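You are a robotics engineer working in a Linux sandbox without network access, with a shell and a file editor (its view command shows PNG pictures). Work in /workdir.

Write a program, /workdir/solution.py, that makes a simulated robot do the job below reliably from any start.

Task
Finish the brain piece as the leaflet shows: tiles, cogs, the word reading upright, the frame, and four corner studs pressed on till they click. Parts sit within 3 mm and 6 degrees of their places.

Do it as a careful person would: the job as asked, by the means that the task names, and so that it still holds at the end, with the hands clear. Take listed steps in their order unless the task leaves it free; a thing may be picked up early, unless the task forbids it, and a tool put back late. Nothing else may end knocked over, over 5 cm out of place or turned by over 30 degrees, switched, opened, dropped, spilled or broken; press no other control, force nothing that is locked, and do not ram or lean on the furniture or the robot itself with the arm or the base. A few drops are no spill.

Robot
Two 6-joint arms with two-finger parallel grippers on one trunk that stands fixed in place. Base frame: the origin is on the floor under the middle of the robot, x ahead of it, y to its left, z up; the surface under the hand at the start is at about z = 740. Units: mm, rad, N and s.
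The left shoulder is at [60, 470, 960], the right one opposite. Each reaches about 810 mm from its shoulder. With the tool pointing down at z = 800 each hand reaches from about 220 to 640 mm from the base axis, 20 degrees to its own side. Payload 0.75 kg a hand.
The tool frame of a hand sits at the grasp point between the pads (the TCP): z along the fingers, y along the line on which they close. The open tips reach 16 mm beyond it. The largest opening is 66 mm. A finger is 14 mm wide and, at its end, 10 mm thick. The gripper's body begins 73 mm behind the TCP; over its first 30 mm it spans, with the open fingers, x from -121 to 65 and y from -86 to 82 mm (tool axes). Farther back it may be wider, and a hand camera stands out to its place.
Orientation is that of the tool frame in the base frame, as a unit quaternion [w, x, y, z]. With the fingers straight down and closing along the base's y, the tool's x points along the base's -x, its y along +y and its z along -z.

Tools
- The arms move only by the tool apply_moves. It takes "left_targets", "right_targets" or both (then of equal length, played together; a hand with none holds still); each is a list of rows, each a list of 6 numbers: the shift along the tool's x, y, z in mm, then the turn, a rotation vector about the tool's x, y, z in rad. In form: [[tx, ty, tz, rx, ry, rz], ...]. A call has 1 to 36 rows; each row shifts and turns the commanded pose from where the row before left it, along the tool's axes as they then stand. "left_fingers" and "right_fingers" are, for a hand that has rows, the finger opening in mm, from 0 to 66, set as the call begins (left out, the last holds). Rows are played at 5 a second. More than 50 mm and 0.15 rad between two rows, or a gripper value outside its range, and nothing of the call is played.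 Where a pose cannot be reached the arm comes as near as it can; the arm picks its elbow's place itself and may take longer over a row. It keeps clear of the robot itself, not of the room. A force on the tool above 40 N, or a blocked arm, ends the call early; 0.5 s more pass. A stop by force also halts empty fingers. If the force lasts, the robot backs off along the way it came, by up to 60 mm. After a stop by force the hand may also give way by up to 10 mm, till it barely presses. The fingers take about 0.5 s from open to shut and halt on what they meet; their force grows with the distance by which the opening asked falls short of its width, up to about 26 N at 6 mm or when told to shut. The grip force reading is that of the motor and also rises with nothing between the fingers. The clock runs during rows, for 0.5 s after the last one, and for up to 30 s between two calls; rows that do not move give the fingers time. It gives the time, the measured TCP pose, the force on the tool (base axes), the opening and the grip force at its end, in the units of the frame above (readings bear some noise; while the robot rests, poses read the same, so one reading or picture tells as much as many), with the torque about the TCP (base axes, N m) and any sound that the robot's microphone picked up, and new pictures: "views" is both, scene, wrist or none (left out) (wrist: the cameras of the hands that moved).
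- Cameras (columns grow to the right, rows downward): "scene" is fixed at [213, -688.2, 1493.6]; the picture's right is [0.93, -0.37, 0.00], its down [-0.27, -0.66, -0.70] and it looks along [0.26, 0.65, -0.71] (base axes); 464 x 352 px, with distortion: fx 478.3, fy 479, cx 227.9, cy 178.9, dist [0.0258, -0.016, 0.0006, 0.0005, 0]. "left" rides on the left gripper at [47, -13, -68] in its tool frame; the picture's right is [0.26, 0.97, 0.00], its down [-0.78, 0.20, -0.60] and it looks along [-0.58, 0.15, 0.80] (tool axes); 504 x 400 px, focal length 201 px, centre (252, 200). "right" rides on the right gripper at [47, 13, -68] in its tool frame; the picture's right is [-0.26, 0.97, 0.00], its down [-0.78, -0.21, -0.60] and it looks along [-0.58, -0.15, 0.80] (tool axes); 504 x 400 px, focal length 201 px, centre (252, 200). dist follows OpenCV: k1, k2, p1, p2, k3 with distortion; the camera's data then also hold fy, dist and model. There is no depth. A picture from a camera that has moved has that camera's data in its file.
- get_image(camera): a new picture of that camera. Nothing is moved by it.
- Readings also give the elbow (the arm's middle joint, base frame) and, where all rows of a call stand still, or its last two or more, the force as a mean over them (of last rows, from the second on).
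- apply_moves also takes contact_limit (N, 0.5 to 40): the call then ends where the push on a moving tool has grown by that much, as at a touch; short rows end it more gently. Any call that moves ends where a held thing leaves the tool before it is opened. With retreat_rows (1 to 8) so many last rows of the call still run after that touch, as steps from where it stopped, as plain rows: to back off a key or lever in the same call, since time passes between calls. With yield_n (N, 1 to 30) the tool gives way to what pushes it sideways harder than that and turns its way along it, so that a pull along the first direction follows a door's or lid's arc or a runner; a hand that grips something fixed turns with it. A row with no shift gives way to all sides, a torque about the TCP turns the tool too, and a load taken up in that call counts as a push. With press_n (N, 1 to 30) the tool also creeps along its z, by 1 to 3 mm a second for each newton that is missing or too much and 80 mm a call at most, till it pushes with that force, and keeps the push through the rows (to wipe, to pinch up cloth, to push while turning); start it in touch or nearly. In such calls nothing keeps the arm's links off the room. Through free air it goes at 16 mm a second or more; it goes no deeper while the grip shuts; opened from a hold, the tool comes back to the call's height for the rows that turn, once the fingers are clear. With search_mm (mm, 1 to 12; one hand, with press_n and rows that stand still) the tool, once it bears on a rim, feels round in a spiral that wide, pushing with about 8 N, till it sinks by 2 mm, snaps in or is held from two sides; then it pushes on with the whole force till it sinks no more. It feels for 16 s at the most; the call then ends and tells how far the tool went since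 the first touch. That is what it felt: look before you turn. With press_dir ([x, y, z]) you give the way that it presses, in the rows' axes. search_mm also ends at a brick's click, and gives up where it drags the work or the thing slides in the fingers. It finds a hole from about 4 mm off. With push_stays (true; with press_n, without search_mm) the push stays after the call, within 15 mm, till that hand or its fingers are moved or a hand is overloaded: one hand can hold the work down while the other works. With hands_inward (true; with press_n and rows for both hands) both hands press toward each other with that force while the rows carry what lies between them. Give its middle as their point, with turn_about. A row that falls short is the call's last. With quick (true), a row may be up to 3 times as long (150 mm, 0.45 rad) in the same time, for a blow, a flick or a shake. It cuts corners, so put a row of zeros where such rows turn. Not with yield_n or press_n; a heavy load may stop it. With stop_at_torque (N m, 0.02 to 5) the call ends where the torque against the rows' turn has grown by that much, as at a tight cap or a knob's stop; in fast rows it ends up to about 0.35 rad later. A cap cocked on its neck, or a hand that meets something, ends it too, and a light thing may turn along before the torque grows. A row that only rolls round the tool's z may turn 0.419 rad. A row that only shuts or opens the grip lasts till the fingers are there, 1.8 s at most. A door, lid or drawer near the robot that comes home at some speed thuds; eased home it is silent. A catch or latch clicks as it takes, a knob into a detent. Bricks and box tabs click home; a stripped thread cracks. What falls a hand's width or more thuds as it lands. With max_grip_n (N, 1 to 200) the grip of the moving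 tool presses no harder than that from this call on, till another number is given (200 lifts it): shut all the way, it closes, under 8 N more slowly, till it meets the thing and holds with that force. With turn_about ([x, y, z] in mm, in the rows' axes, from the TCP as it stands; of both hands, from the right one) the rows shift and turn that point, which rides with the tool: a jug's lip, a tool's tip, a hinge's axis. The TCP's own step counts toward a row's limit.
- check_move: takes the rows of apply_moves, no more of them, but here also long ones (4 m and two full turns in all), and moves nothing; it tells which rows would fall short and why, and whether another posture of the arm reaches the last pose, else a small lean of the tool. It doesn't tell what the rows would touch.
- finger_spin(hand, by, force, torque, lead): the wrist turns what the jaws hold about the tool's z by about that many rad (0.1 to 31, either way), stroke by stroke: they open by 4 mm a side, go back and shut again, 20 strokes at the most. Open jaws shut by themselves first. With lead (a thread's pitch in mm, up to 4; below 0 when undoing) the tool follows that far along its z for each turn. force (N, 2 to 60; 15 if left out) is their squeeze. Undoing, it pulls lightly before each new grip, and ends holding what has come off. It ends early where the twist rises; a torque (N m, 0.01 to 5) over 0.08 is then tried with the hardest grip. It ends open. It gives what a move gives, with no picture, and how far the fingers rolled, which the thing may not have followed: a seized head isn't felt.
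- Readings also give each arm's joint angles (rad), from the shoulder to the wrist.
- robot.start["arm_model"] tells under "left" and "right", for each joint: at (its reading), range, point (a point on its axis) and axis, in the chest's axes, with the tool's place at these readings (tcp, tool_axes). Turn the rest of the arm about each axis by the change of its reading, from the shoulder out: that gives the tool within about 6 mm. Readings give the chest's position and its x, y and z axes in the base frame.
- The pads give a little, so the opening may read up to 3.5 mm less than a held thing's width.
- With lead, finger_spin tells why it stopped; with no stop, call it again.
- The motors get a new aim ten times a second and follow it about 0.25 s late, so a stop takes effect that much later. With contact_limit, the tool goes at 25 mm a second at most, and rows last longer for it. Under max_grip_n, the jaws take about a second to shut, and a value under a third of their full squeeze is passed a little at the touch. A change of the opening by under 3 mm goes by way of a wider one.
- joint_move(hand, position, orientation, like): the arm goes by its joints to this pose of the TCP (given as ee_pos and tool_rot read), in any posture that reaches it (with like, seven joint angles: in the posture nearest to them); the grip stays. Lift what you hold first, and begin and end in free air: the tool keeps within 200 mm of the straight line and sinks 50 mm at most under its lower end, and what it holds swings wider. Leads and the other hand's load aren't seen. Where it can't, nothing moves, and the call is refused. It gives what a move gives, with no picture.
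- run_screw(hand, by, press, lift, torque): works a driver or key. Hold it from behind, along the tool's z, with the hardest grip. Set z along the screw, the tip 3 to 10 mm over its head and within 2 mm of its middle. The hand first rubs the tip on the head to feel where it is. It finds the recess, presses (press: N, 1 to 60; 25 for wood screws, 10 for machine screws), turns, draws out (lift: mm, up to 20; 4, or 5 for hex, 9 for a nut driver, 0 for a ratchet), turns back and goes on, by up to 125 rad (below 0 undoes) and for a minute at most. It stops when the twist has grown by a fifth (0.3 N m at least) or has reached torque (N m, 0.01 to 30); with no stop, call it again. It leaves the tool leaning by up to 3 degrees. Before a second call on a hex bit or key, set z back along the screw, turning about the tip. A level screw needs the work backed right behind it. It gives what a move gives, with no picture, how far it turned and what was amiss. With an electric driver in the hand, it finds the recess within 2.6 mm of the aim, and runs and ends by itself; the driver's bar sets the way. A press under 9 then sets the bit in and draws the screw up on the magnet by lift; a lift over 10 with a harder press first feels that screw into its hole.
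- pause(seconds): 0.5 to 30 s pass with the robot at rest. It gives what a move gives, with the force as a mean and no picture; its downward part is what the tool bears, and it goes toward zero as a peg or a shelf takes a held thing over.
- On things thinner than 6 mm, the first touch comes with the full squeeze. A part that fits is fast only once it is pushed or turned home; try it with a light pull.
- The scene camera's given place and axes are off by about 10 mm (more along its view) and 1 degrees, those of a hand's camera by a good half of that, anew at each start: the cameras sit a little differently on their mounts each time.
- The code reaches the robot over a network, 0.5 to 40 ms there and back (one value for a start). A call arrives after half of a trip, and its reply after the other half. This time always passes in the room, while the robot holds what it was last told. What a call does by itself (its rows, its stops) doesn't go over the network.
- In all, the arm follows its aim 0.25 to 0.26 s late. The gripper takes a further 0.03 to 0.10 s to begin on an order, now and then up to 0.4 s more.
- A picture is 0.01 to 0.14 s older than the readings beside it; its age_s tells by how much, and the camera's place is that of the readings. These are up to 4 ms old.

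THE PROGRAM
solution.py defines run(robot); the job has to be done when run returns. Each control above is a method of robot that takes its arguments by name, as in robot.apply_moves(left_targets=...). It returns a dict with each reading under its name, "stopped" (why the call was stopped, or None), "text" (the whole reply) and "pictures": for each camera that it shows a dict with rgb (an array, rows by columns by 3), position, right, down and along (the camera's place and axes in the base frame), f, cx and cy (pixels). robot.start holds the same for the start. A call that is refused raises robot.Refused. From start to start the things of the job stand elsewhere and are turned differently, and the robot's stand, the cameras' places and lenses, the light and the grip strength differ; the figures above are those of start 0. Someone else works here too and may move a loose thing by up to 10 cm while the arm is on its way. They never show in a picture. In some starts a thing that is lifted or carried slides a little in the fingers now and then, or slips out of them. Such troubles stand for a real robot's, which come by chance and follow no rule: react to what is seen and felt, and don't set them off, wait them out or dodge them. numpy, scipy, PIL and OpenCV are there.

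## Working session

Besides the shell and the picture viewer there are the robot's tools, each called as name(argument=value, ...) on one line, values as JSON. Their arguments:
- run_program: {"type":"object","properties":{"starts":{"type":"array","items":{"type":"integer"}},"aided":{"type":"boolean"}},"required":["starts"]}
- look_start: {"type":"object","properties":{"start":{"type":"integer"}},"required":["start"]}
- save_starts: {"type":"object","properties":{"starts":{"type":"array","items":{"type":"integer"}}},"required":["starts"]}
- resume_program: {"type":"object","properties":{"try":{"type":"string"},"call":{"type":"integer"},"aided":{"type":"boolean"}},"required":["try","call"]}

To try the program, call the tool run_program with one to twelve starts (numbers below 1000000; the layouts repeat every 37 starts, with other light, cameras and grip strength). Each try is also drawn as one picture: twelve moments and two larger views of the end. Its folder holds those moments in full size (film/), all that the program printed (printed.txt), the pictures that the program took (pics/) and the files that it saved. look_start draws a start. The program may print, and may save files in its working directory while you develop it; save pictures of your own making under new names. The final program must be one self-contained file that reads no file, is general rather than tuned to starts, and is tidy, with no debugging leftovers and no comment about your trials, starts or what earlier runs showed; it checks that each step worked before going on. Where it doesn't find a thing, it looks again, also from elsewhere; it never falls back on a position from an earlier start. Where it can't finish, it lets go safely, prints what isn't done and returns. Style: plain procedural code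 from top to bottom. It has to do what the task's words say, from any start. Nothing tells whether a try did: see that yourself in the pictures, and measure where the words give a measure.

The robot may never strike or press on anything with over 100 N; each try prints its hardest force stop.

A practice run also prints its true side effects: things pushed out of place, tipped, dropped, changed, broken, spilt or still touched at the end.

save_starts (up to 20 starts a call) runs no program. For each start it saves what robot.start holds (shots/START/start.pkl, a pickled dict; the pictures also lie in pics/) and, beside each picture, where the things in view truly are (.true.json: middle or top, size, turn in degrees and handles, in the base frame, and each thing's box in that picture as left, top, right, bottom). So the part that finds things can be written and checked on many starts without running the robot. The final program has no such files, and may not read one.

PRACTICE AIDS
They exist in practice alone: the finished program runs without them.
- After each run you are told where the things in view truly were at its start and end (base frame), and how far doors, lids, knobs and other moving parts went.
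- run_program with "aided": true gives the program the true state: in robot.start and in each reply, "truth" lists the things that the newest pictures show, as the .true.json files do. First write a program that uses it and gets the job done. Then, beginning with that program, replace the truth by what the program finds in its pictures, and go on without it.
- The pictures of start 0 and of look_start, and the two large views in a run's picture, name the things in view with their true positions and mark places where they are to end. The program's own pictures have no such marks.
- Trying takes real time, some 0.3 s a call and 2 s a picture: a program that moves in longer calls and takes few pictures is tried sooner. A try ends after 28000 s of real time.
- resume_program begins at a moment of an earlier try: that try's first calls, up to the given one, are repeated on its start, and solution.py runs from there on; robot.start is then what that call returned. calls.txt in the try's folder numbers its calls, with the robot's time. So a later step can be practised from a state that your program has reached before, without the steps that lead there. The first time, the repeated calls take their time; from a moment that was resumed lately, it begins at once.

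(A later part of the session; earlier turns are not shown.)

```bash
cd /workdir; cat src/10_geometry.py src/20_arm.py src/50_calib.py src/55_survey.py
```

```text
"""Builds the brain piece: tiles, cogs, word, frame bars and corner studs.

The hand cameras measure everything. Known shapes are fitted to the edges in their pictures; the
panel serves as the target on which each arm is calibrated. Poses are 4x4 matrices, in mm and rad.
"""
from itertools import product

import cv2
import numpy as np
from scipy.spatial import ConvexHull
from scipy.spatial.transform import Rotation

HANDS = ("left", "right")
SIDE = {"left": 1.0, "right": -1.0}
DEG = np.pi / 180
UP = np.array([0.0, 0.0, 1.0])


# ---------------------------------------------------------------- poses

def pose(rot=np.eye(3), place=(0, 0, 0)):
    out = np.eye(4)
    out[:3, :3] = rot
    out[:3, 3] = place
    return out


def inverse(frame):
    return pose(frame[:3, :3].T, -frame[:3, :3].T @ frame[:3, 3])


def carry(frame, points):
    return np.asarray(points, float) @ frame[:3, :3].T + frame[:3, 3]


def shift(x, y, z):
    return pose(place=(x, y, z))


def twist(step):
    """The pose of a shift followed by a rotation vector."""
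    return pose(cv2.Rodrigues(np.array(step[3:], float))[0], step[:3])


def untwist(frame):
    return np.r_[frame[:3, 3], Rotation.from_matrix(frame[:3, :3]).as_rotvec()]


def rot_x(a):
    return np.array([[1, 0, 0], [0, np.cos(a), -np.sin(a)], [0, np.sin(a), np.cos(a)]])


def rot_y(a):
    return np.array([[np.cos(a), 0, np.sin(a)], [0, 1, 0], [-np.sin(a), 0, np.cos(a)]])


def rot_z(a):
    return np.array([[np.cos(a), -np.sin(a), 0], [np.sin(a), np.cos(a), 0], [0, 0, 1]])


def level(x, y, z, yaw):
    return pose(rot_z(yaw), (x, y, z))


def yaw_of(frame):
    return np.arctan2(frame[1, 0], frame[0, 0])


def tilt_of(frame):
    return np.arccos(np.clip(frame[2, 2], -1, 1))


def wrap(angle, period=2 * np.pi):
    return (angle + period / 2) % period - period / 2


def unit(vectors):
    return vectors / (np.linalg.norm(vectors, axis=-1, keepdims=True) + 1e-12)


def tool_rot(heading, lean):
    """Fingers down, their tips leaning toward the heading, which is also where the camera looks."""
    return rot_z(heading) @ rot_y(-lean) @ np.diag([-1.0, 1.0, -1.0])


def heading_of(tool):
    return np.arctan2(-tool[0, 1], tool[1, 1])


def frame_shift_matrix(frame):
    """Turns a small twist given in a frame into the same motion given in its parent."""
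    rot, place = frame[:3, :3], frame[:3, 3]
    return np.block([[rot, np.cross(place, rot.T).T], [np.zeros((3, 3)), rot]])


# ---------------------------------------------------------------- the arms

UPPER_ARM = np.array([60.0, 0.0, 300.0])
FOREARM = 300.0
HAND_LENGTH = 199.7
WRIST_TO_TOOL = np.array([[0, 0, 1], [0, 1, 0], [-1, 0, 0.0]])
EASY_REACH, MOST_REACH = 565.0, 604.0
MOUNT = {"left": twist([47.5, -12.6, -68.0, -0.5443, -0.4190, 1.2650]),
         "right": twist([47.5, 12.6, -68.3, -0.4482, -0.5835, 1.7594])}
# How far an aim must lie below or above a joint's angle before friction lets the joint move.
DEAD_BAND = np.array([[-2, -50, -16, -2, -3, -3], [2, -6, -1, 2, 3, 3]]) * 1e-3
STIFFNESS = np.array([200, 150, 200, 40, 100, 30])
# Spread of an arm's errors: joint zeros, camera mount, shoulder pose, sag, link lengths.
ARM_SPREAD = np.r_[np.array([1, 1, 1.5, 3, 3, 3]) * DEG, [6, 6, 8], [0.6 * DEG] * 3,
                   [3, 3, 3], [0.25 * DEG] * 3, [0.4 * DEG] * 4, [0.7] * 2]


def shoulder(hand):
    return np.array([60.0, 470.0 * SIDE[hand], 960.0])


def azimuth(hand, place):
    away = place - shoulder(hand)
    return np.arctan2(away[1], away[0])


def forward(hand, joints, longer=(0, 0)):
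    upper = rot_z(joints[0]) @ rot_y(joints[1])
    fore = upper @ rot_y(joints[2])
    wrist = fore @ rot_x(joints[3]) @ rot_y(joints[4]) @ rot_x(joints[5])
    place = (shoulder(hand) + upper @ (UPPER_ARM + longer[0] * UP) + fore[:, 0] * (FOREARM + longer[1])
             + wrist[:, 0] * HAND_LENGTH)
    return pose(wrist @ WRIST_TO_TOOL, place)


def wrist_of(hand, tools):
    return tools[..., :3, 3] - HAND_LENGTH * tools[..., :3, 2] - shoulder(hand)


def wrist_reach(hand, tools):
    return np.linalg.norm(wrist_of(hand, tools), axis=-1)


def backward(hand, tools):
    """The joint angles of a tool pose, or of an array of them."""
    wrist, far, upper = wrist_of(hand, tools), wrist_reach(hand, tools), np.linalg.norm(UPPER_ARM)
    crank = np.arctan2(UPPER_ARM[0], UPPER_ARM[2])
    at_shoulder = np.arccos(np.clip((upper ** 2 + far ** 2 - FOREARM ** 2) / (2 * upper * far), -1, 1))
    at_elbow = np.arccos(np.clip((upper ** 2 + FOREARM ** 2 - far ** 2) / (2 * upper * FOREARM), -1, 1))
    swing = np.arctan2(wrist[..., 1], wrist[..., 0])
    lift = np.pi / 2 - np.arcsin(wrist[..., 2] / far) - at_shoulder - crank
    bend = np.pi / 2 - at_elbow + crank
    undo_forearm = Rotation.from_euler("zy", -np.stack([swing, lift + bend], -1).reshape(-1, 2)).as_matrix()
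    rest = undo_forearm.reshape(tools[..., :3, :3].shape) @ tools[..., :3, :3] @ WRIST_TO_TOOL.T
    return np.stack([swing, lift, bend, np.arctan2(rest[..., 1, 0], -rest[..., 2, 0]),
                     np.arccos(np.clip(rest[..., 0, 0], -1, 1)), np.arctan2(rest[..., 0, 1], rest[..., 0, 2])], -1)


def true_tool(hand, joints, errors):
    """Where the tool truly is at these joint readings."""
    pitch = joints[1] + joints[2]
    hand_lever = np.cos(pitch) * np.cos(joints[4]) - np.sin(pitch) * np.sin(joints[4]) * np.cos(joints[3])
    load = [0.7 * np.sin(joints[1] + 0.2) + 0.5 * np.cos(pitch), np.cos(pitch) + 0.3 * hand_lever,
            -np.cos(pitch) * np.sin(joints[4]) * np.sin(joints[3]), hand_lever]
    tool = forward(hand, joints + errors[:6] + np.r_[0, errors[18:22] * load, 0], errors[22:24])
    base = pose(place=shoulder(hand))
    return base @ twist(errors[12:18]) @ inverse(base) @ tool


def camera_mount(hand, errors):
    return MOUNT[hand] @ twist(errors[6:12])


def joints_for(job, hand, tool):
    """The joint readings at which the tool truly has this pose."""
    aim = tool
    for _ in range(4):
        joints = backward(hand, aim)
        aim = forward(hand, joints) @ inverse(true_tool(hand, joints, job[hand]["errors"])) @ tool
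    return backward(hand, aim)


def tool_now(job, hand):
    return true_tool(hand, job[hand]["joints"], job[hand]["errors"])


def read_pose(reply, hand):
    w, x, y, z = reply[hand + "_tool_rot"]
    rot = Rotation.from_quat([x, y, z, w]).as_matrix()
    return pose(rot, reply[hand + "_ee_pos"])


def take_readings(job, reply):
    for hand in HANDS:
        job[hand]["joints"] = backward(hand, read_pose(reply, hand))
        job[hand]["width"] = reply[hand + "_width"]
    job["reply"] = reply
    job["clicks"] += str(reply.get("heard")).count("snap") - str(reply.get("heard")).count("pop")
    if reply.get("heard"): note("HEARD", reply["heard"])  #DBG


def reset_aim(job, hand):
    """Gives the arm an aim that is known exactly, a little above where it stands."""
    aim = shift(0, 0, 12) @ read_pose(job["reply"], hand)
    x, y, z, w = Rotation.from_matrix(aim[:3, :3]).as_quat().tolist()
    take_readings(job, job["robot"].joint_move(hand=hand, position=aim[:3, 3].tolist(), orientation=[w, x, y, z],
                                               like=job["reply"][hand + "_joint angles"]))
    job[hand]["aim"] = aim


def send(job, hand, aims, opening=None, look=False, **options):
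    """Plays a list of aims as rows; a look returns the hand camera's view at their end."""
    arm, rows = job[hand], [] if aims else [[0.0] * 6] * 2
    for target in aims:
        step = untwist(inverse(arm["aim"]) @ target)
        pieces = int(max(np.linalg.norm(step[:3]) / 48, np.linalg.norm(step[3:]) / 0.145)) + 1
        for left in range(pieces, 0, -1):
            row = untwist(inverse(arm["aim"]) @ target) / left
            rows.append([float(value) for value in row])
            arm["aim"] = arm["aim"] @ twist(row)
    if opening is not None:
        options[hand + "_fingers"] = float(np.clip(opening, 0, 66))
    for first in range(0, len(rows), 36):
        last = first + 36 >= len(rows)
        reply = job["robot"].apply_moves(**{hand + "_targets": rows[first:first + 36]}, **options,
                                         views="wrist" if look and last else "none")
        take_readings(job, reply)
        if reply["stopped"]:
            note("STOPPED", reply["stopped"])  #DBG
            print("The", hand, "arm was stopped:", reply["stopped"])
            arm["aim"] = read_pose(reply, hand)
            if "measured one" not in reply["text"]:
                reset_aim(job, hand)
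            break
    if look:
        if hand not in reply["pictures"]:
            reply = job["robot"].get_image(camera=hand)
        return make_view(job, hand, reply["pictures"][hand])


def follow(job, hand, path, rest=2, **options):
    """Moves through joint readings, aiming past each by the dead band of the way that the joint turns."""
    arm = job[hand]
    band, before, aims = arm["band"], arm["joints"], []
    way = np.zeros(6)
    for joints in path:
        way = np.where(abs(joints - before) > 3e-4, np.sign(joints - before), way)
        offset = band.mean(0) + way * (band[1] - band[0]) / 2
        aims.append(forward(hand, joints + offset))
        before = joints
    view = send(job, hand, aims + aims[-1:] * rest, **options)
    short = path[-1] - arm["joints"]
    if not job["reply"]["stopped"] and abs(short).max() < 0.04:
        band += 0.3 * short * [1 - 0.7 * (way > 0), 1 - 0.7 * (way < 0)]
    return view


def glide(hand, start, end, stride=35.0):
    """Tool poses along a straight line, turning the way round that the wrist allows."""
    headings = [wrap(heading_of(tool) - azimuth(hand, tool[:3, 3])) + azimuth(hand, tool[:3, 3])
                for tool in (start, end)]
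    first, last = (rot_z(-heading) @ tool[:3, :3] for heading, tool in zip(headings, (start, end)))
    tip = Rotation.from_matrix(first.T @ last).as_rotvec()
    turn = np.hypot(headings[1] - headings[0], np.linalg.norm(tip))
    count = int(max(np.linalg.norm(end[:3, 3] - start[:3, 3]) / stride, turn / 0.125)) + 1
    tools, most = [], max(wrist_reach(hand, start), wrist_reach(hand, end), EASY_REACH)
    for part in np.arange(1, count + 1) / count:
        rot = rot_z(headings[0] + part * (headings[1] - headings[0])) @ first @ cv2.Rodrigues(part * tip)[0]
        tool = pose(rot, start[:3, 3] + part * (end[:3, 3] - start[:3, 3]))
        excess = wrist_reach(hand, tool) - most
        if excess > 0 and part < 1:
            tool[:2, 3] -= excess * unit(wrist_of(hand, tool)[:2])
        tools.append(tool)
    return tools


def move(job, hand, tools, stride=35.0, **options):
    """Moves the tool in straight lines through true poses, slowing down at each."""
    path, start = [job[hand]["joints"]], tool_now(job, hand)
    for tool in tools:
        path += [joints_for(job, hand, step) for step in glide(hand, start, tool, stride)]
        if abs(path[-1] - path[-2]).max() > 0.012:
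            path[-1:] = [path[-2] + part * (path[-1] - path[-2]) for part in (0.6, 0.9, 1)]
        start = tool
    return follow(job, hand, path[1:], **options)


# ---------------------------------------------------------------- fine motion

# Fine motion uses the joints with little play: swing, shoulder, wrist pitch and the hand's own turn.
STEERED = [0, 1, 4, 5]
PLAY = np.array([2.5, 0, 0, 0, 5, 5]) * 1e-3
LEAST_REVERSAL = np.array([0.4, 0, 0, 0, 3, 1.5]) * 1e-3
TOUCH, LIGHT_PUSH = 2.0, 3.0


def joint_slopes(job, hand, point):
    """How a point of the tool shifts, and how the tool turns, as each joint turns."""
    tool, *others = (forward(hand, job[hand]["joints"] + step) for step in np.vstack([np.zeros(6), 1e-5 * np.eye(6)]))
    return np.array([np.r_[carry(other, point) - carry(tool, point), untwist(other @ inverse(tool))[3:]]
                     for other in others]).T / 1e-5


def joint_torques(job, hand):
    """What each motor bears beyond the arm's own weight, in N m."""
    slopes, reply = joint_slopes(job, hand, -HAND_LENGTH * UP), job["reply"]
    return -np.r_[slopes[:3, :3].T @ reply[hand + "_force"] / 1000, slopes[3:, 3:].T @ reply[hand + "_moment"]]


def torques_for(job, hand, point, force):
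    """The torques with which a point of the tool presses straight down."""
    return -force * joint_slopes(job, hand, point)[2] / 1000 + np.eye(6)[1] * job[hand]["drag"]


def push_of(job, hand):
    """How hard the tool presses down, in N beyond the shoulder's friction."""
    return (joint_torques(job, hand)[1] - job[hand]["drag"]) / -joint_slopes(job, hand, np.zeros(3))[2, 1] * 1000


def turn_joints(job, hand, steps, **options):
    """Aims at each of these offsets from the joints' present aims."""
    aim = backward(hand, job[hand]["aim"])
    return send(job, hand, [forward(hand, aim + step) for step in steps], **options)


def bear(job, hand, torques, parts=(1,)):
    """Changes the aim so that the arm's middle joints bear these torques."""
    step = (torques - joint_torques(job, hand)) / STIFFNESS * [0, 1, 1, 1, 1, 0]
    turn_joints(job, hand, [part * step for part in parts])


def fine_step(job, hand, point, offset, yaw):
    """The change of aim that shifts a point of the tool and turns it about the vertical."""
    step = -0.5 * joint_torques(job, hand) / STIFFNESS
    step[STEERED] = np.linalg.solve(joint_slopes(job, hand, point)[[0, 1, 2, 5]][:, STEERED], np.r_[offset, yaw])
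    return step


def remaining(job, hand, carried, goal):
    """The shift and the turn about the vertical that would take a frame on the tool to its goal."""
    now = tool_now(job, hand) @ carried
    return goal[:3, 3] - now[:3, 3], untwist(goal @ inverse(now))[5]


def lower(job, hand, carried, goal, stride, free=0.0, slant=np.zeros(2)):
    """Lowers a frame that rides with the tool to a goal in short steps; returns the height that is left.

    It is steered onto a line through the goal while it is higher than free, and stops where it touches.
    """
    arm, way = job[hand], np.array([0, 1, 0, 0, -1, 0])
    for _ in range(30):
        miss, yaw = remaining(job, hand, carried, goal)
        height, aside, push = -miss[2], miss[:2] - slant * miss[2], push_of(job, hand)
        note("    lower %.1f push %.1f" % (height, push), rot_z(-arm["joints"][0])[:2, :2] @ aside, "%.2f" % (yaw / DEG), joint_torques(job, hand), "tilt %.1f" % (tilt_of(inverse(goal) @ tool_now(job, hand) @ carried) / DEG))  #DBG
        if height < 0.7 or push > TOUCH + 2 * (height > free + 6) or np.linalg.norm(aside) > 15:
            break
        if height > free + 4:
            arm["drag"] += 0.15 * np.clip(joint_torques(job, hand)[1] - arm["drag"], -0.4, 0.8)
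        down, gain = min(stride, height + 0.3, max((height - free) / 2.5, 2.2)), 0.6 * (height > free + 0.3)
        step = fine_step(job, hand, carried[:3, 3], np.r_[gain * aside - slant * down, -down], gain * yaw)
        step[(step * way < 0) & (abs(step) < LEAST_REVERSAL)] = 0
        before, way = way, np.where(step == 0, way, np.sign(step))
        turn_joints(job, hand, [step + (way - before) * PLAY / 2])
    return height


def feel(job, hand, carried, goal, aside, swing):
    """Rubs a frame lightly to and fro over its goal, while it drifts to a line that lies aside of it."""
    miss, yaw = remaining(job, hand, carried, goal)
    point, across = carried[:3, 3], rot_z(job[hand]["joints"][0])[:, 1]
    drift = fine_step(job, hand, point, (miss + aside * across) * [1, 1, 0], yaw)
    drift[1] = (torques_for(job, hand, point, LIGHT_PUSH) - joint_torques(job, hand))[1] / STIFFNESS[1]
    note("    feel %.1f %.3f" % (aside, swing), drift * 1e3)  #DBG
    beats = np.arange(1, 13)
    steps = np.outer(beats / 12, drift)
    steps[:, 4] += swing * np.sin(beats * np.pi / 2)
    steps[:, 5] += swing * np.sin(beats * np.pi / 3) * 0.7
    turn_joints(job, hand, steps)
# ---------------------------------------------------------------- maps of the table

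MAP_LOW, MAP_HIGH = np.array([160.0, -680.0]), np.array([880.0, 680.0])


def map_grid(cell):
    return np.meshgrid(*(np.arange(low, high, cell) for low, high in zip(MAP_LOW, MAP_HIGH)), indexing="ij", sparse=True)


def table_map(job, view, z, cell, others=(), slant=2.1):
    """A view laid flat on the plane at height z (rows along x, columns along y), and where it holds."""
    _, camera, blocks, _ = sight_of(job, view, others)
    rows, columns = view["rgb"].shape[:2]
    grid = np.dstack(np.meshgrid(np.arange(0, columns, 4), np.arange(0, rows, 4))) + 1.5
    rays = unit(np.dstack([(grid - view["centre"]) / view["f"], np.ones(grid.shape[:2])]).reshape(-1, 3))
    sinking = -rays @ camera[2, :3]
    ends = rays * (camera[2, 3] - z) / np.maximum(sinking, 0.1)[:, None]
    free = (sinking > 1 / slant) & ~hidden(np.zeros(3), ends, blocks, 2.5)
    free = cv2.resize(np.uint8(free.reshape(grid.shape[:2])), (columns, rows), interpolation=cv2.INTER_NEAREST)
    lens = np.array([[view["f"], 0, view["centre"][0]], [0, view["f"], view["centre"][1]], [0, 0, 1]])
    warp = lens @ (inverse(camera) @ [[0, cell, MAP_LOW[0]], [cell, 0, MAP_LOW[1]], [0, 0, z], [0, 0, 1]])[:3]
    x, y = map_grid(cell)
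    flat, valid = (cv2.warpPerspective(picture, warp, (y.size, x.size), flags=cv2.WARP_INVERSE_MAP | way)
                   for picture, way in ((view["rgb"], cv2.INTER_LINEAR), (free, cv2.INTER_NEAREST)))
    return flat, (valid > 0) & (np.hypot(x - camera[0, 3], y - camera[1, 3]) < slant * (camera[2, 3] - z))


def match_pattern(flat, valid, cell, pattern, size, yaws):
    """Where a pattern (a function of u and v, 0 where it tells nothing) best fits a map."""
    best = (-1.0, None)
    valid = valid.astype(np.float32)
    flat = flat.astype(np.float32) * valid
    x, y = np.meshgrid(*[np.arange(-size, size + 1) * cell] * 2, indexing="ij")
    for yaw in yaws:
        wanted = pattern(x * np.cos(yaw) + y * np.sin(yaw), y * np.cos(yaw) - x * np.sin(yaw)).astype(np.float32)
        used = (wanted != 0).astype(np.float32)
        count, sum_a, sum_aa, sum_b, sum_bb, sum_ab = (
            cv2.filter2D(a, -1, b, borderType=cv2.BORDER_CONSTANT) for a, b in (
                (valid, used), (flat, used), (flat * flat, used), (valid, wanted), (valid, wanted ** 2),
                (flat, wanted)))
        count = np.maximum(count, 1)
        spread = np.maximum(sum_aa - sum_a ** 2 / count, 0.02 * count) * np.maximum(sum_bb - sum_b ** 2 / count, 1)
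        score = (sum_ab - sum_a * sum_b / count) / np.sqrt(spread) * np.sqrt(count / used.sum())
        at = np.unravel_index(np.argmax(score), score.shape)
        if score[at] > best[0]:
            best = (float(score[at]), (*(MAP_LOW + np.array(at) * cell), yaw))
    return best


def panel_pattern(u, v):
    out = np.where(np.maximum(abs(u), abs(v)) < 100, 0.3, np.where(np.maximum(abs(u), abs(v)) < 112, 1.1, 0))
    out[(abs(u - 11.8) < 51) & (abs(v - 12) < 53)] = 1.7
    for centre in POCKETS.values():
        out[np.maximum(abs(u - centre[0]), abs(v - centre[1])) < 10] = 0.2
    for centre in AXLES.values():
        out[np.hypot(u - centre[0], v - centre[1]) < 7] = 1.2
    return out


def spot_panel(job, view, yaws):
    """A score and the panel's rough pose in one view."""
    flat, valid = table_map(job, view, PANEL_Z + 2, 4.0)
    score, (x, y, yaw) = match_pattern(np.log(flat.mean(2) + 25), valid, 4.0, panel_pattern, 40, yaws)
    return score, level(x, y, PANEL_Z, yaw)


# ---------------------------------------------------------------- calibration

def measure_fingers(job, hand, views):
    """Finds how the camera sits on the hand from the open fingers, which are dark in every view."""
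    brightest = np.sort([view["raw"].mean(2) for view in views], axis=0)[-2].astype(np.float32)
    limit = cv2.threshold(brightest.astype(np.uint8), 0, 255, cv2.THRESH_OTSU)[0]
    outline_only = cv2.GaussianBlur(np.float32(200) * (brightest > 0.8 * limit), (0, 0), 1)
    to_camera = frame_shift_matrix(inverse(MOUNT[hand]))
    stiffness, fit = to_camera.T @ held_to(ARM_SPREAD[6:12]) @ to_camera, {"pose": np.eye(4)}
    for gray, reaches in ((outline_only, (40, 40, 30, 20, 12, 8, 5)), (brightest, (3, 2, 2))):
        sight = (dict(views[0], rgb=np.dstack([gray] * 3)), MOUNT[hand], [], 0)
        fit = fit_shape(finger_shape(66.0), fit["pose"], [sight], np.eye(4), stiffness, reaches)
    if fit["match"] > 0.6:
        job[hand]["mount"] = inverse(fit["pose"]) @ MOUNT[hand]
        job[hand]["errors"][6:12] = untwist(inverse(MOUNT[hand]) @ job[hand]["mount"])
    return fit["match"] > 0.6


def calibration_misses(job, hand, errors, panel):
    """How badly an arm's errors and the panel's pose explain all that its camera has measured."""
    arm, mount = job[hand], camera_mount(hand, errors)
    misses = [untwist(mount @ inverse(arm["mount"])) / [0.4, 0.15, 0.4, 0.3 * DEG, 0.3 * DEG, 0.2 * DEG]]
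    for joints, seen, root in arm["keys"]:
        misses.append(root @ untwist(mount @ seen @ inverse(panel) @ true_tool(hand, joints, errors)))
    return np.array(misses)


def calibrate(job, rounds=2):
    """Fits the errors of both arms and the panel's place to all key views."""
    size = len(ARM_SPREAD)
    scale = np.r_[ARM_SPREAD, ARM_SPREAD, 100, 100, 1]
    state = np.r_[job["left"]["errors"], job["right"]["errors"], job["panel"][:2, 3], yaw_of(job["panel"])]
    for _ in range(rounds):
        normal = np.diag(np.r_[np.ones(2 * size), 0.01, 0.01, 0.01])
        pull = np.r_[-state[:-3] / scale[:-3], 0, 0, 0]
        for number, hand in enumerate(HANDS):
            if "mount" not in job[hand]:
                continue
            columns = np.r_[number * size:(number + 1) * size, 2 * size:2 * size + 3]
            tries = [state[columns] + nudge for nudge in np.vstack([0 * columns, np.diag(scale[columns] * 1e-4)])]
            misses = np.array([calibration_misses(job, hand, own[:-3], level(own[-3], own[-2], PANEL_Z, own[-1]))
                               for own in tries])
            weight = np.repeat(1 / np.sqrt(1 + (misses[0] ** 2).sum(1) / 20), 6)
            slopes = (misses[1:] - misses[0]).reshape(len(columns), -1) / 1e-4
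            normal[np.ix_(columns, columns)] += (slopes * weight) @ slopes.T
            pull[columns] -= slopes @ (weight * misses[0].ravel())
        state = state + np.linalg.solve(normal, pull) * scale
    job["left"]["errors"], job["right"]["errors"] = state[:size], state[size:-3]
    job["panel"] = level(state[-3], state[-2], PANEL_Z, state[-1])


def track_panel(job, view, start, spread, reaches, others=()):
    """The panel's pose as one view shows it; spread tells how far off the tool may be."""
    to_tool = frame_shift_matrix(inverse(view_tool(job, view)) @ start)
    stiffness = to_tool.T @ held_to([spread] * 3 + [spread * 0.2 * DEG] * 3) @ to_tool
    return fit_shape(job["panel shape"], start, [sight_of(job, view, others)], start, stiffness, reaches)


def add_key(job, view, fit):
    """Keeps a view of the panel for the calibration."""
    hand = view["hand"]
    seen = inverse(view_tool(job, view)) @ fit["pose"]
    to_panel = frame_shift_matrix(inverse(seen))
    information = to_panel.T @ fit["information"] @ to_panel + held_to([30] * 3 + [0.2] * 3)
    spread = np.linalg.inv(information) + np.diag(np.array([0.2] * 3 + [0.06 * DEG] * 3) ** 2)
    in_camera = inverse(view_camera(job, view)) @ fit["pose"]
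    job[hand]["keys"].append((view["joints"], in_camera, np.linalg.cholesky(np.linalg.inv(spread)).T))


# ---------------------------------------------------------------- the first look round

# Poses of the left hand as x, y, z, heading and lean (degrees); the right hand mirrors them.
REST = (310, 400, 980, 0, 0)
SURVEY = [(310, 330, 950, 10, -8), (330, 170, 950, -35, -5), (400, 30, 940, -75, 8), (400, 70, 900, -5, 5),
          (470, 60, 950, -5, 22), (520, 230, 960, -25, 14), (480, 400, 950, 25, 8)]


def mirrored(hand, x, y, z, heading, lean):
    return pose(tool_rot(heading * SIDE[hand] * DEG, lean * DEG), (x, y * SIDE[hand], z))


def start_job(robot):
    job = {"robot": robot, "panel shape": panel_shape(), "kinds": part_kinds(),
           "placed": [], "loose": [], "missed": [], "clicks": 0, "surveys": 0, "setbacks": 0,
           "chance": np.random.default_rng(0)}
    for hand in HANDS:
        job[hand] = {"errors": np.zeros(len(ARM_SPREAD)), "aim": read_pose(robot.start, hand), "drag": 2.7,
                     "band": DEAD_BAND.copy(), "balance": np.ones(3, np.float32), "keys": []}
    take_readings(job, robot.start)
    return job


def learn_arm(job, hand, views):
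    """Calibrates an arm on those of its views that show the panel; False if too few do."""
    for view in views:
        if "panel" not in job:
            score, start = spot_panel(job, view, np.arange(0, 360, 7.5) * DEG)
        elif len(job[hand]["keys"]) < 3:
            score, start = spot_panel(job, view, yaw_of(job["panel"]) + np.arange(-9, 10, 3) * DEG)
        else:
            score, start = 1.0, job["panel"]
        fit = track_panel(job, view, start, 15, (10, 8, 6, 4, 3, 2, 2))
        if score > 0.45 and fit["match"] > 0.7 and fit["count"] > 150:
            job.setdefault("panel", start)
            add_key(job, view, fit)
            calibrate(job)
    return len(job[hand]["keys"]) >= 2


def survey(job, hand):
    """Views of one half of the table; each new survey takes them from somewhat different places."""
    other = np.array([0, 0, 0, 0, 0]) if job["surveys"] == 0 else np.array([-12, 0, -8, 0, 2]) + np.array(
        [15, 25, 8, 14, 0]) * np.cos(job["surveys"] * np.array([1.1, 2.3, 0.7, 2.9, 0]))
    views = [move(job, hand, [mirrored(hand, *(station + other))], rest=3, opening=66, look=True) for station in SURVEY]
    move(job, hand, [mirrored(hand, *REST)])
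    return views
```

```bash
cd /workdir; cat src/70_plan.py src/90_main.py
```

```text
# ---------------------------------------------------------------- planning

PLANNED_REACH = 596.0
LEANS = np.arange(-30, 51, 5) * DEG
# Cuts through a finger: z, x from and to, and y from and to beyond the tip.
FINGER_CUTS = [(16.5, -2, 9, 0, 4), (10, -4, 10.5, 0, 7), (2, -6.5, 11.5, 1, 10), (-8, -10, 13.5, 2, 13),
               (-21, -14, 16, 3, 18), (-35, -19, 20, 4, 45), (-55, -26, 24, 6, 55)]
BODY_POINTS = ([(x, y, -73) for x in (-35, 35) for y in (-86, -43, 0, 43, 86)]
               + [(x, y, z) for y in (-28, 0, 28) for x, z in ((68, -73), (47, -64), (-80, -73), (-121, -73), (-121, -135))]
               + [(x, y, -200) for x in (-45, 45) for y in (-45, 45)])
TIP = np.array([3.5, 0, 16.2])


def obstacles(job, skip=None):
    loose = [(thing["pose"], thing["kind"]) for thing in job["loose"] if thing is not skip]
    return [job["board"], job["leaflet"]] + built(job) + loose


def varied(job, costs):
    """Costs with some chance in them once a step has gone wrong, so that the next try differs."""
    return costs + min(job["setbacks"], 4) * 0.6 * job["chance"].random(costs.shape)


def height_maps(job, skip=None):
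    """The height of everything on a millimetre grid: with a slight margin, with a wide one, and its lows."""
    x, y = map_grid(1.0)
    top = np.full((x.size, y.size), TABLE_Z, np.float32)
    for frame, model in obstacles(job, skip):
        corners = carry(frame, model["corners"])[:, :2] - MAP_LOW
        rows, columns = (slice(max(int(low), 0), max(int(high) + 2, 0)) for low, high in zip(corners.min(0), corners.max(0)))
        for planes in model["solids"]:
            nx, ny, nz, offset = moved_solid(frame, planes).T[..., None, None]
            nz = np.where(abs(nz) < 1e-6, 1e-6, nz)
            z = -(nx * x[rows] + ny * y[:, columns] + offset) / nz
            upper, lower = np.where(nz > 0, z, np.inf).min(0), np.where(nz < 0, z, -np.inf).max(0)
            top[rows, columns] = np.maximum(top[rows, columns], np.where(upper > lower, upper, 0))
    near, wide = (cv2.getStructuringElement(cv2.MORPH_ELLIPSE, (size, size)) for size in (5, 17))
    return {"near": cv2.dilate(top, near), "wide": cv2.dilate(top, wide),
            "low": cv2.erode(np.where(table_depth(job, x, y) > 0, top, np.float32(0)), wide)}


def look_up(heights, points):
    cells = np.clip(np.round(points[..., :2] - MAP_LOW).astype(int), 0, np.array(heights.shape) - 1)
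    return heights[cells[..., 0], cells[..., 1]]


def hand_points(widths, gap):
    """Points on the hand, for each width of a grip that opens by the gap on each side."""
    fingers = np.array([(x, side * y, z, side) for z, x0, x1, y0, y1 in FINGER_CUTS for side in (-1, 1)
                        for x in (x0, (x0 + x1) / 2, x1) for y in (y0, (y0 + y1 + gap) / 2, y1 + gap)])
    points = np.vstack([fingers, np.c_[BODY_POINTS, np.zeros(len(BODY_POINTS))]])
    return points[:, :3] + np.multiply.outer(np.asarray(widths) / 2, np.outer(points[:, 3], [0, 1, 0]))


def carry_all(frames, points):
    return points @ frames[..., :3, :3].swapaxes(-1, -2) + frames[..., None, :3, 3]


def within_limits(hand, tools, reach):
    joints = backward(hand, tools) / DEG
    return ((wrist_reach(hand, tools) < reach) & (joints[..., 1] < 68.3) & (joints[..., 2] < 65) & (abs(joints[..., 3]) < 75)
            & (joints[..., 4] > 15) & (joints[..., 4] < 118) & (abs(joints[..., 5]) < 165))


def tool_costs(world, hand, tools, widths, gap):
    """How awkward each tool pose is; endless where the arm can't take it or the hand would touch something."""
    costs = np.full(tools.shape[:-2], np.inf)
    able = within_limits(hand, tools, PLANNED_REACH)
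    tools = tools[able]
    points = carry_all(tools, hand_points(np.broadcast_to(widths, able.shape)[able], gap))
    touching, crowded = (points[..., 2] - look_up(world[name], points) < 0.3 for name in ("near", "wide"))
    joints = backward(hand, tools)
    cost = (((1 + tools[:, 2, 2]) * 12) + (tools[:, 2, 1] / 0.12) ** 2 + (joints[:, 5] / 2.5) ** 2 + (joints[:, 3] / 0.9) ** 2
            + (np.maximum(wrist_reach(hand, tools) - 560, 0) / 22) ** 2 + (np.maximum(joints[:, 1] / DEG - 62, 0) / 3) ** 2
            + 0.25 * crowded.sum(1))
    costs[able] = np.where(touching.any(1), np.inf, cost)
    return costs


def resting_frame(thing):
    """The frame at a part's middle, within the part, whose axes are its own and whose z points up the most."""
    rot = max(Rotation.create_group("O").as_matrix(), key=lambda rot: (thing["pose"][:3, :3] @ rot)[2, 2] + 1e-3 * rot.trace())
    return pose(np.round(rot), UP * thing["kind"]["size"][2] / 2)


def grasp_table(kind, rest, rough=False):
    """The ways to hold a part that rests like this: tool poses in the part's frame, like ones along the first axis.

    Rough ways meet the part askew; they only serve to fetch it from where no square grip reaches.
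    """
    upright, on_end, is_round = rest[2, 2] > 0.5, abs(rest[2, 2]) > 0.5, kind["turns"] == ROUND
    extent, rows = abs(rest[:3, :3]).T @ kind["size"], []
    turns, count = kind["turns"] if upright else 1, ROUND if is_round and on_end else 4
    offsets = {200: np.arange(-20, 66, 16 if rough else 8), 60: (-14, 0, 14)}.get(kind["size"][0], (0,))
    skews = np.array([0] if count == ROUND or not rough else [-30, -15, 0, 15, 30]) * DEG
    rolls = np.array([-18, -9, 0, 9, 18] if rough else [0]) * DEG
    for heading in np.arange(count // turns) * 2 * np.pi / count:
        ahead, closing = rot_z(heading).T[:2]
        width = kind["size"][0] if count == ROUND else abs(closing) @ extent
        if width > 61 or (is_round and abs(rest[2, :3] @ closing) > 0.5):
            continue
        for lean, offset, higher, skew, roll in product(LEANS, offsets if width < 50 else (0,), (0, 3), skews, rolls):
            if upright:
                contact = UP * (kind["grip"] + 5.5 * abs(np.sin(lean)) + higher - extent[2] / 2)
            else:
                contact = UP * (higher / 2 - 1) - rest[2, :3] * 2.5 * is_round
            rot = rot_z(heading + skew) @ rot_x(roll) @ tool_rot(0, lean)
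            wide = width / np.cos(skew) + 24 * abs(np.tan(skew)) + 10 * abs(np.sin(roll))
            cost = (0.6 * higher + 3 * (width > 50) + (skew / 0.2) ** 2
                    + (((offset - 44) / 30) ** 2 if extent[0] > 100 else abs(offset) / 10))
            if wide < 62 and (BODY_POINTS @ rot[2]).min() - TIP @ rot[2] + contact[2] > extent[2] / 2 + 4:
                rows.append((rest @ pose(rot, contact - offset * ahead - rot @ TIP), wide, cost, lean, heading))
    table = dict(zip(("tools", "width", "cost", "lean", "heading"), map(np.array, zip(*rows))))
    return dict(table, tools=np.array([level(0, 0, 0, turn * 2 * np.pi / turns) @ table["tools"] for turn in range(turns)]))


def grasp_costs(world, hand, frame, table, gap, wanted=True):
    """For each way to hold a part at this pose, its cost and which of the like ones is best."""
    costs = np.full(table["tools"].shape[:2], np.inf)
    wanted = np.broadcast_to(wanted, costs.shape[1])
    if wanted.any():
        costs[:, wanted] = tool_costs(world, hand, frame @ table["tools"][:, wanted], table["width"][wanted], gap)
    return costs.min(0), costs.argmin(0)


def free_spots(world, kind):
    """Level poses on bare, flat ground with room for a part and the fingers round it."""
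    half = kind["size"][:2] / 2 + [4, 12] if kind["size"][0] > 100 else np.full(2, kind["size"][0] / 2 + 14)
    patch = np.array([(u, v, 0) for u, v in product(*(np.linspace(-reach, reach, int(reach / 6) + 2) for reach in half))])
    places = np.array(list(product(np.arange(230, 620, 12.0), np.arange(-408, 409, 24.0), [0])))
    found = []
    for yaw in np.arange(0, 360, 30) * DEG:
        spots = np.tile(level(0, 0, 0, yaw), (len(places), 1, 1))
        spots[:, :3, 3] = places
        spots[:, 2, 3] = look_up(world["near"], carry_all(spots, patch)).max(1)
        lows = look_up(world["low"], carry_all(spots, patch * [*np.maximum(1 - 16 / half, 0), 0])).min(1)
        found.append(spots[(spots[:, 2, 3] < BOARD_Z + 0.5) & (spots[:, 2, 3] - lows < 0.5)])
    return np.vstack(found)


def plan_entry(hand, table, choice, like, put, final):
    return {"hand": hand, "grasp": table["tools"][like, choice], "width": table["width"][choice], "put": put,
            "final": final}


def plan_transfer(job, world, thing, goal, table, picks):
    """Straight to the goal if one hand can do that, else to a spot from which one can; None if there is no way."""
    kind = thing["kind"]
    ends = {hand: grasp_costs(world, hand, shift(0, 0, 1.5) @ goal, table, 2.5) for hand in HANDS}
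    places = {hand: ends[hand][0] + table["cost"] for hand in HANDS}
    hand = min(HANDS, key=lambda hand: (picks[hand][0] + places[hand]).min())
    choice = np.argmin(picks[hand][0] + places[hand])
    if np.isfinite(picks[hand][0][choice] + places[hand][choice]) and not thing.get("askew"):
        put = goal @ table["tools"][ends[hand][1][choice], choice]
        return plan_entry(hand, table, choice, picks[hand][1][choice], put, True)
    if not any(np.isfinite(picks[hand][0]).any() for hand in HANDS):
        return None
    spots = free_spots(world, kind)
    spots = spots[np.arctan2(spots[:, 1, 0], spots[:, 0, 0]) % (2 * np.pi) < 2 * np.pi / kind["turns"] - 0.01]
    giver, taker = (min(HANDS, key=lambda hand: costs[hand].min()) for costs in ({h: picks[h][0] for h in HANDS}, places))
    far = np.maximum(*(np.linalg.norm(spots[:, :2, 3] - shoulder(hand)[:2], axis=1) for hand in (giver, taker)))
    near = np.linalg.norm(spots[:, :2, 3] - thing["pose"][:2, 3], axis=1)
    best, found = (np.inf, None), 0
    for spot in spots[np.argsort(np.maximum(far, 480) + 0.1 * near)][:500]:
        onward = min((grasp_costs(world, hand, spot, table, 5, np.isfinite(places[hand]))[0] + places[hand]).min() for hand in HANDS)
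        for hand in HANDS if np.isfinite(onward) else ():
            puts, likes = grasp_costs(world, hand, spot, table, 5, np.isfinite(picks[hand][0]))
            costs = onward + puts + picks[hand][0] + table["cost"]
            choice = np.argmin(costs)
            found += np.isfinite(costs[choice])
            if costs[choice] < best[0]:
                put = spot @ table["tools"][likes[choice], choice]
                best = costs[choice], plan_entry(hand, table, choice, picks[hand][1][choice], put, False)
        if found > 25:
            break
    return best[1]


def plan_set_down(world, thing, rest, table, picks, turns):
    """Brings a part to a handy spot, tipping it toward upright by one of the given turns on the way."""
    kind, best = thing["kind"], (np.inf, None)
    spots = free_spots(world, kind)
    wanted_tilt = 0 if rest[2, 2] > -0.5 else np.pi / 2
    for hand, turn in product(HANDS, np.array(turns) * DEG):
        away = np.linalg.norm(spots[:, :2, 3] - shoulder(hand)[:2], axis=1)
        awkward = ((away - 420) / 70) ** 2 + np.linalg.norm(spots[:, :2, 3] - thing["pose"][:2, 3], axis=1) / 200
        costs = picks[hand][0] + table["cost"] + 12 * (1 - np.cos(table["lean"] + turn)) + 3 * (abs(turn) < 65 * DEG)
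        tipped = np.array([pose(rot_y(-turn) @ rot_z(-heading)) @ inverse(rest) for heading in table["heading"]])
        useful = (abs(np.arccos(np.clip(tipped[:, 2, 2], -1, 1)) - wanted_tilt) < 35 * DEG) | (turn == 0)
        costs[~useful | (table["lean"] + turn < LEANS[0] - 0.01) | (table["lean"] + turn > LEANS[-1] + 0.01)] = np.inf
        for choice in [choice for choice in np.argsort(costs)[:6] if np.isfinite(costs[choice])]:
            targets = spots @ shift(0, 0, -carry(tipped[choice], kind["corners"])[:, 2].min()) @ tipped[choice]
            tools = targets @ table["tools"][0, choice]
            order = np.argsort(awkward + 1e3 * ~within_limits(hand, tools, PLANNED_REACH))[:400]
            total = costs[choice] + awkward[order] + tool_costs(world, hand, tools[order], table["width"][choice], 5)
            if len(total) and total.min() < best[0]:
                best = total.min(), plan_entry(hand, table, choice, picks[hand][1][choice],
                                               tools[order[np.argmin(total)]], False)
    return best[1]


def easiest_approach(job, world, place, table, rolls):
    """The place, rolled a little about its long axis where that brings it within easier reach."""
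    places = [place @ pose(rot_x(roll), (0, 0, 12 * abs(roll))) for roll in rolls]
    costs = [min((grasp_costs(world, hand, shift(0, 0, 1.5) @ job["panel"] @ other, table, 2.5)[0] + table["cost"]).min()
                 for hand in HANDS) + (roll / 0.08) ** 2 for other, roll in zip(places, rolls)]
    return places[np.argmin(costs)]


def plan_move(job, thing, place):
    """The next pick and put that brings a part toward its place on the panel (without one: to a handy spot), or None."""
    world, rest = height_maps(job, thing), resting_frame(thing)
    for gap, rough in ((5, False), (2.5, False), (4, True)):
        table = grasp_table(thing["kind"], rest, rough)
        table["cost"] = varied(job, table["cost"])
        picks = {hand: grasp_costs(world, hand, thing["pose"], table, gap) for hand in HANDS}
        if rough or place is None:
            plan = None
        elif rest[2, 2] > 0.5:
            if "bar" in thing["kind"]["name"] and gap == 5:
                place = easiest_approach(job, world, place, table, np.array([0, -3, 3, -5, 5]) * DEG)
            plan = plan_transfer(job, world, thing, job["panel"] @ place, table, picks)
        else:
            plan = plan_set_down(world, thing, rest, table, picks, (-70, -60, 60, 70))
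        if not plan and gap < 5:
            plan = plan_set_down(world, thing, rest, table, picks, (0,))
        if plan:
            return dict(plan, gap=gap, rough=rough, place=place)
    return None


# ---------------------------------------------------------------- the job

MOST_ROUNDS = 20


def first_look(job):
    """Calibrates both arms and maps the table; False if the panel or the furniture isn't found."""
    views = {}
    for hand in HANDS:
        move(job, hand, [mirrored(hand, *REST)])
        reset_aim(job, hand)
    for hand in HANDS:
        views[hand] = survey(job, hand)
        job[hand].update(parked=True, lens=views[hand][0])
        if not (measure_fingers(job, hand, views[hand]) and learn_arm(job, hand, [views[hand][i] for i in (2, 3, 1, 4, 5, 0)])):
            return False
    for hand in HANDS:
        balance_colours(job, hand, views[hand])
    keep("survey0.pkl", [{k: v for k, v in view.items() if k != "rgb"} for view in views["left"] + views["right"]])  #DBG
    found = find_furniture(job, views["left"] + views["right"])
    detect(job, views["left"] + views["right"])
    note("SURVEY", found, job["panel"][:2, 3], yaw_of(job["panel"]) / DEG, [(t["kind"]["name"], "%.2f" % t["score"], *t["pose"][:2, 3].astype(int).tolist()) for t in job["loose"]])  #DBG
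    return found


def look_again(job):
    """Finds the panel and the loose parts anew."""
    for hand in HANDS:
        park(job, hand)
    job["surveys"] += 1
    views = survey(job, "left") + survey(job, "right")
    keep("survey%d.pkl" % job["surveys"], [{k: v for k, v in view.items() if k != "rgb"} for view in views])  #DBG
    if measure_panel(job, views[2:4]) is None:
        score, frame = max((spot_panel(job, view, yaw_of(job["panel"]) + np.arange(-30, 31, 3) * DEG) for view in views),
                           key=lambda found: found[0])
        if score > 0.35:
            shift_panel(job, frame)
            measure_panel(job, views[2:4])
    detect(job, views)
    note("SURVEY", job["panel"][:2, 3], yaw_of(job["panel"]) / DEG, [(t["kind"]["name"], "%.2f" % t["score"], *t["pose"][:2, 3].astype(int).tolist()) for t in job["loose"]])  #DBG


def take_from_list(job, name, goal):
    """The spotted part of this kind that lies nearest to the goal, or None."""
    alike = [thing for thing in job["loose"] if thing["kind"]["name"] == name]
    nearest = min(alike, key=lambda thing: np.linalg.norm(thing["pose"][:2, 3] - goal[:2, 3]), default=None)
    job["loose"] = [thing for thing in job["loose"] if thing is not nearest]
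    return nearest


def make_room(job):
    """Moves aside those studs that would be hard to get at once the frame stands."""
    frame = [{"kind": job["kinds"][name], "pose": job["panel"] @ place} for name, place in STEPS if "bar" in name]
    for thing in [thing for thing in job["loose"] if thing["kind"]["name"] == "stud"]:
        later = plan_move(dict(job, placed=job["placed"] + frame), thing, STEPS[-1][1])
        near = np.abs(carry(inverse(job["panel"]), thing["pose"][:3, 3])).max() < 170
        if near and (not later or later["rough"]) and inspect(job, thing):
            plan = plan_move(job, thing, None)
            note("  MAKE ROOM", bool(plan))  #DBG
            hold = plan and pick(job, thing, plan)
            if hold:
                thing.update(set_down(job, hold, plan["put"]))


def do_step(job, name, place):
    """Fetches a part of this kind and seats it in its place; False if that fails again and again."""
    thing = None
    job.update({"setbacks": 0, "missed": [], "clicks before": job["clicks"]})
    for _ in range(MOST_ROUNDS):
        thing = thing or take_from_list(job, name, job["panel"] @ place)
        if not thing:
            look_again(job)
            continue
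        spotted = dict(thing)
        plan = (thing.pop("measured", False) or inspect(job, thing)) and plan_move(job, thing, place)
        if plan: note("  plan", plan["hand"], "final", plan["final"], "gap", plan["gap"], "rough", plan["rough"], "tip %.0f" % (tilt_of(plan["place"]) / DEG), "lean %.0f %.0f" % (180 - tilt_of(thing["pose"] @ plan["grasp"]) / DEG, 180 - tilt_of(plan["put"]) / DEG), "reach %.0f %.0f" % (wrist_reach(plan["hand"], thing["pose"] @ plan["grasp"]), wrist_reach(plan["hand"], plan["put"])), plan["put"][:3, 3])  #DBG
        if plan is None: note("  NO PLAN"); keep("noplan%d.pkl" % CALLS[0], ({k: v for k, v in job.items() if k not in ("robot", "reply")}, thing, place))  #DBG
        hold = plan and pick(job, thing, plan)
        if not plan:
            job["missed"].append(spotted)
            thing, job["loose"] = None, []
        elif hold and not plan["final"]:
            thing = set_down(job, hold, plan["put"])
            continue
        elif hold and insert(job, hold, plan["place"], plan["put"] @ hold["pose"]):
            thing = {"kind": hold["kind"], "pose": held_pose(job, hold)}
            let_go(job, hold["hand"], plan["width"] + (14 if name == "stud" else 5), relax=name != "stud")
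            if check_seat(job, thing, place):
                job["placed"].append(dict(thing, pose=nearest_turn(thing["kind"], job["panel"] @ place, thing["pose"])))
                return True
        elif hold:
            thing = put_aside(job, hold)
        job["setbacks"] += 1
        note("  SETBACK", job["setbacks"])  #DBG
    return False


def run(robot):
    robot = Logged(robot)  #DBG
    job = start_job(robot)
    if first_look(job):
        for name, place in STEPS:
            note("STEP", len(job["placed"]), name); checkpoint(job, len(job["placed"]))  #DBG
            if not do_step(job, name, place):
                break
            if name == "word":
                make_room(job)
        for hand in HANDS:
            park(job, hand)
    for name, _ in STEPS[len(job["placed"]):]:
        print("Not done:", name)
    note("END", job["clicks"], *(np.round(job[hand]["band"] * 1e3).tolist() for hand in HANDS), [job[hand]["drag"] for hand in HANDS])  #DBG
```

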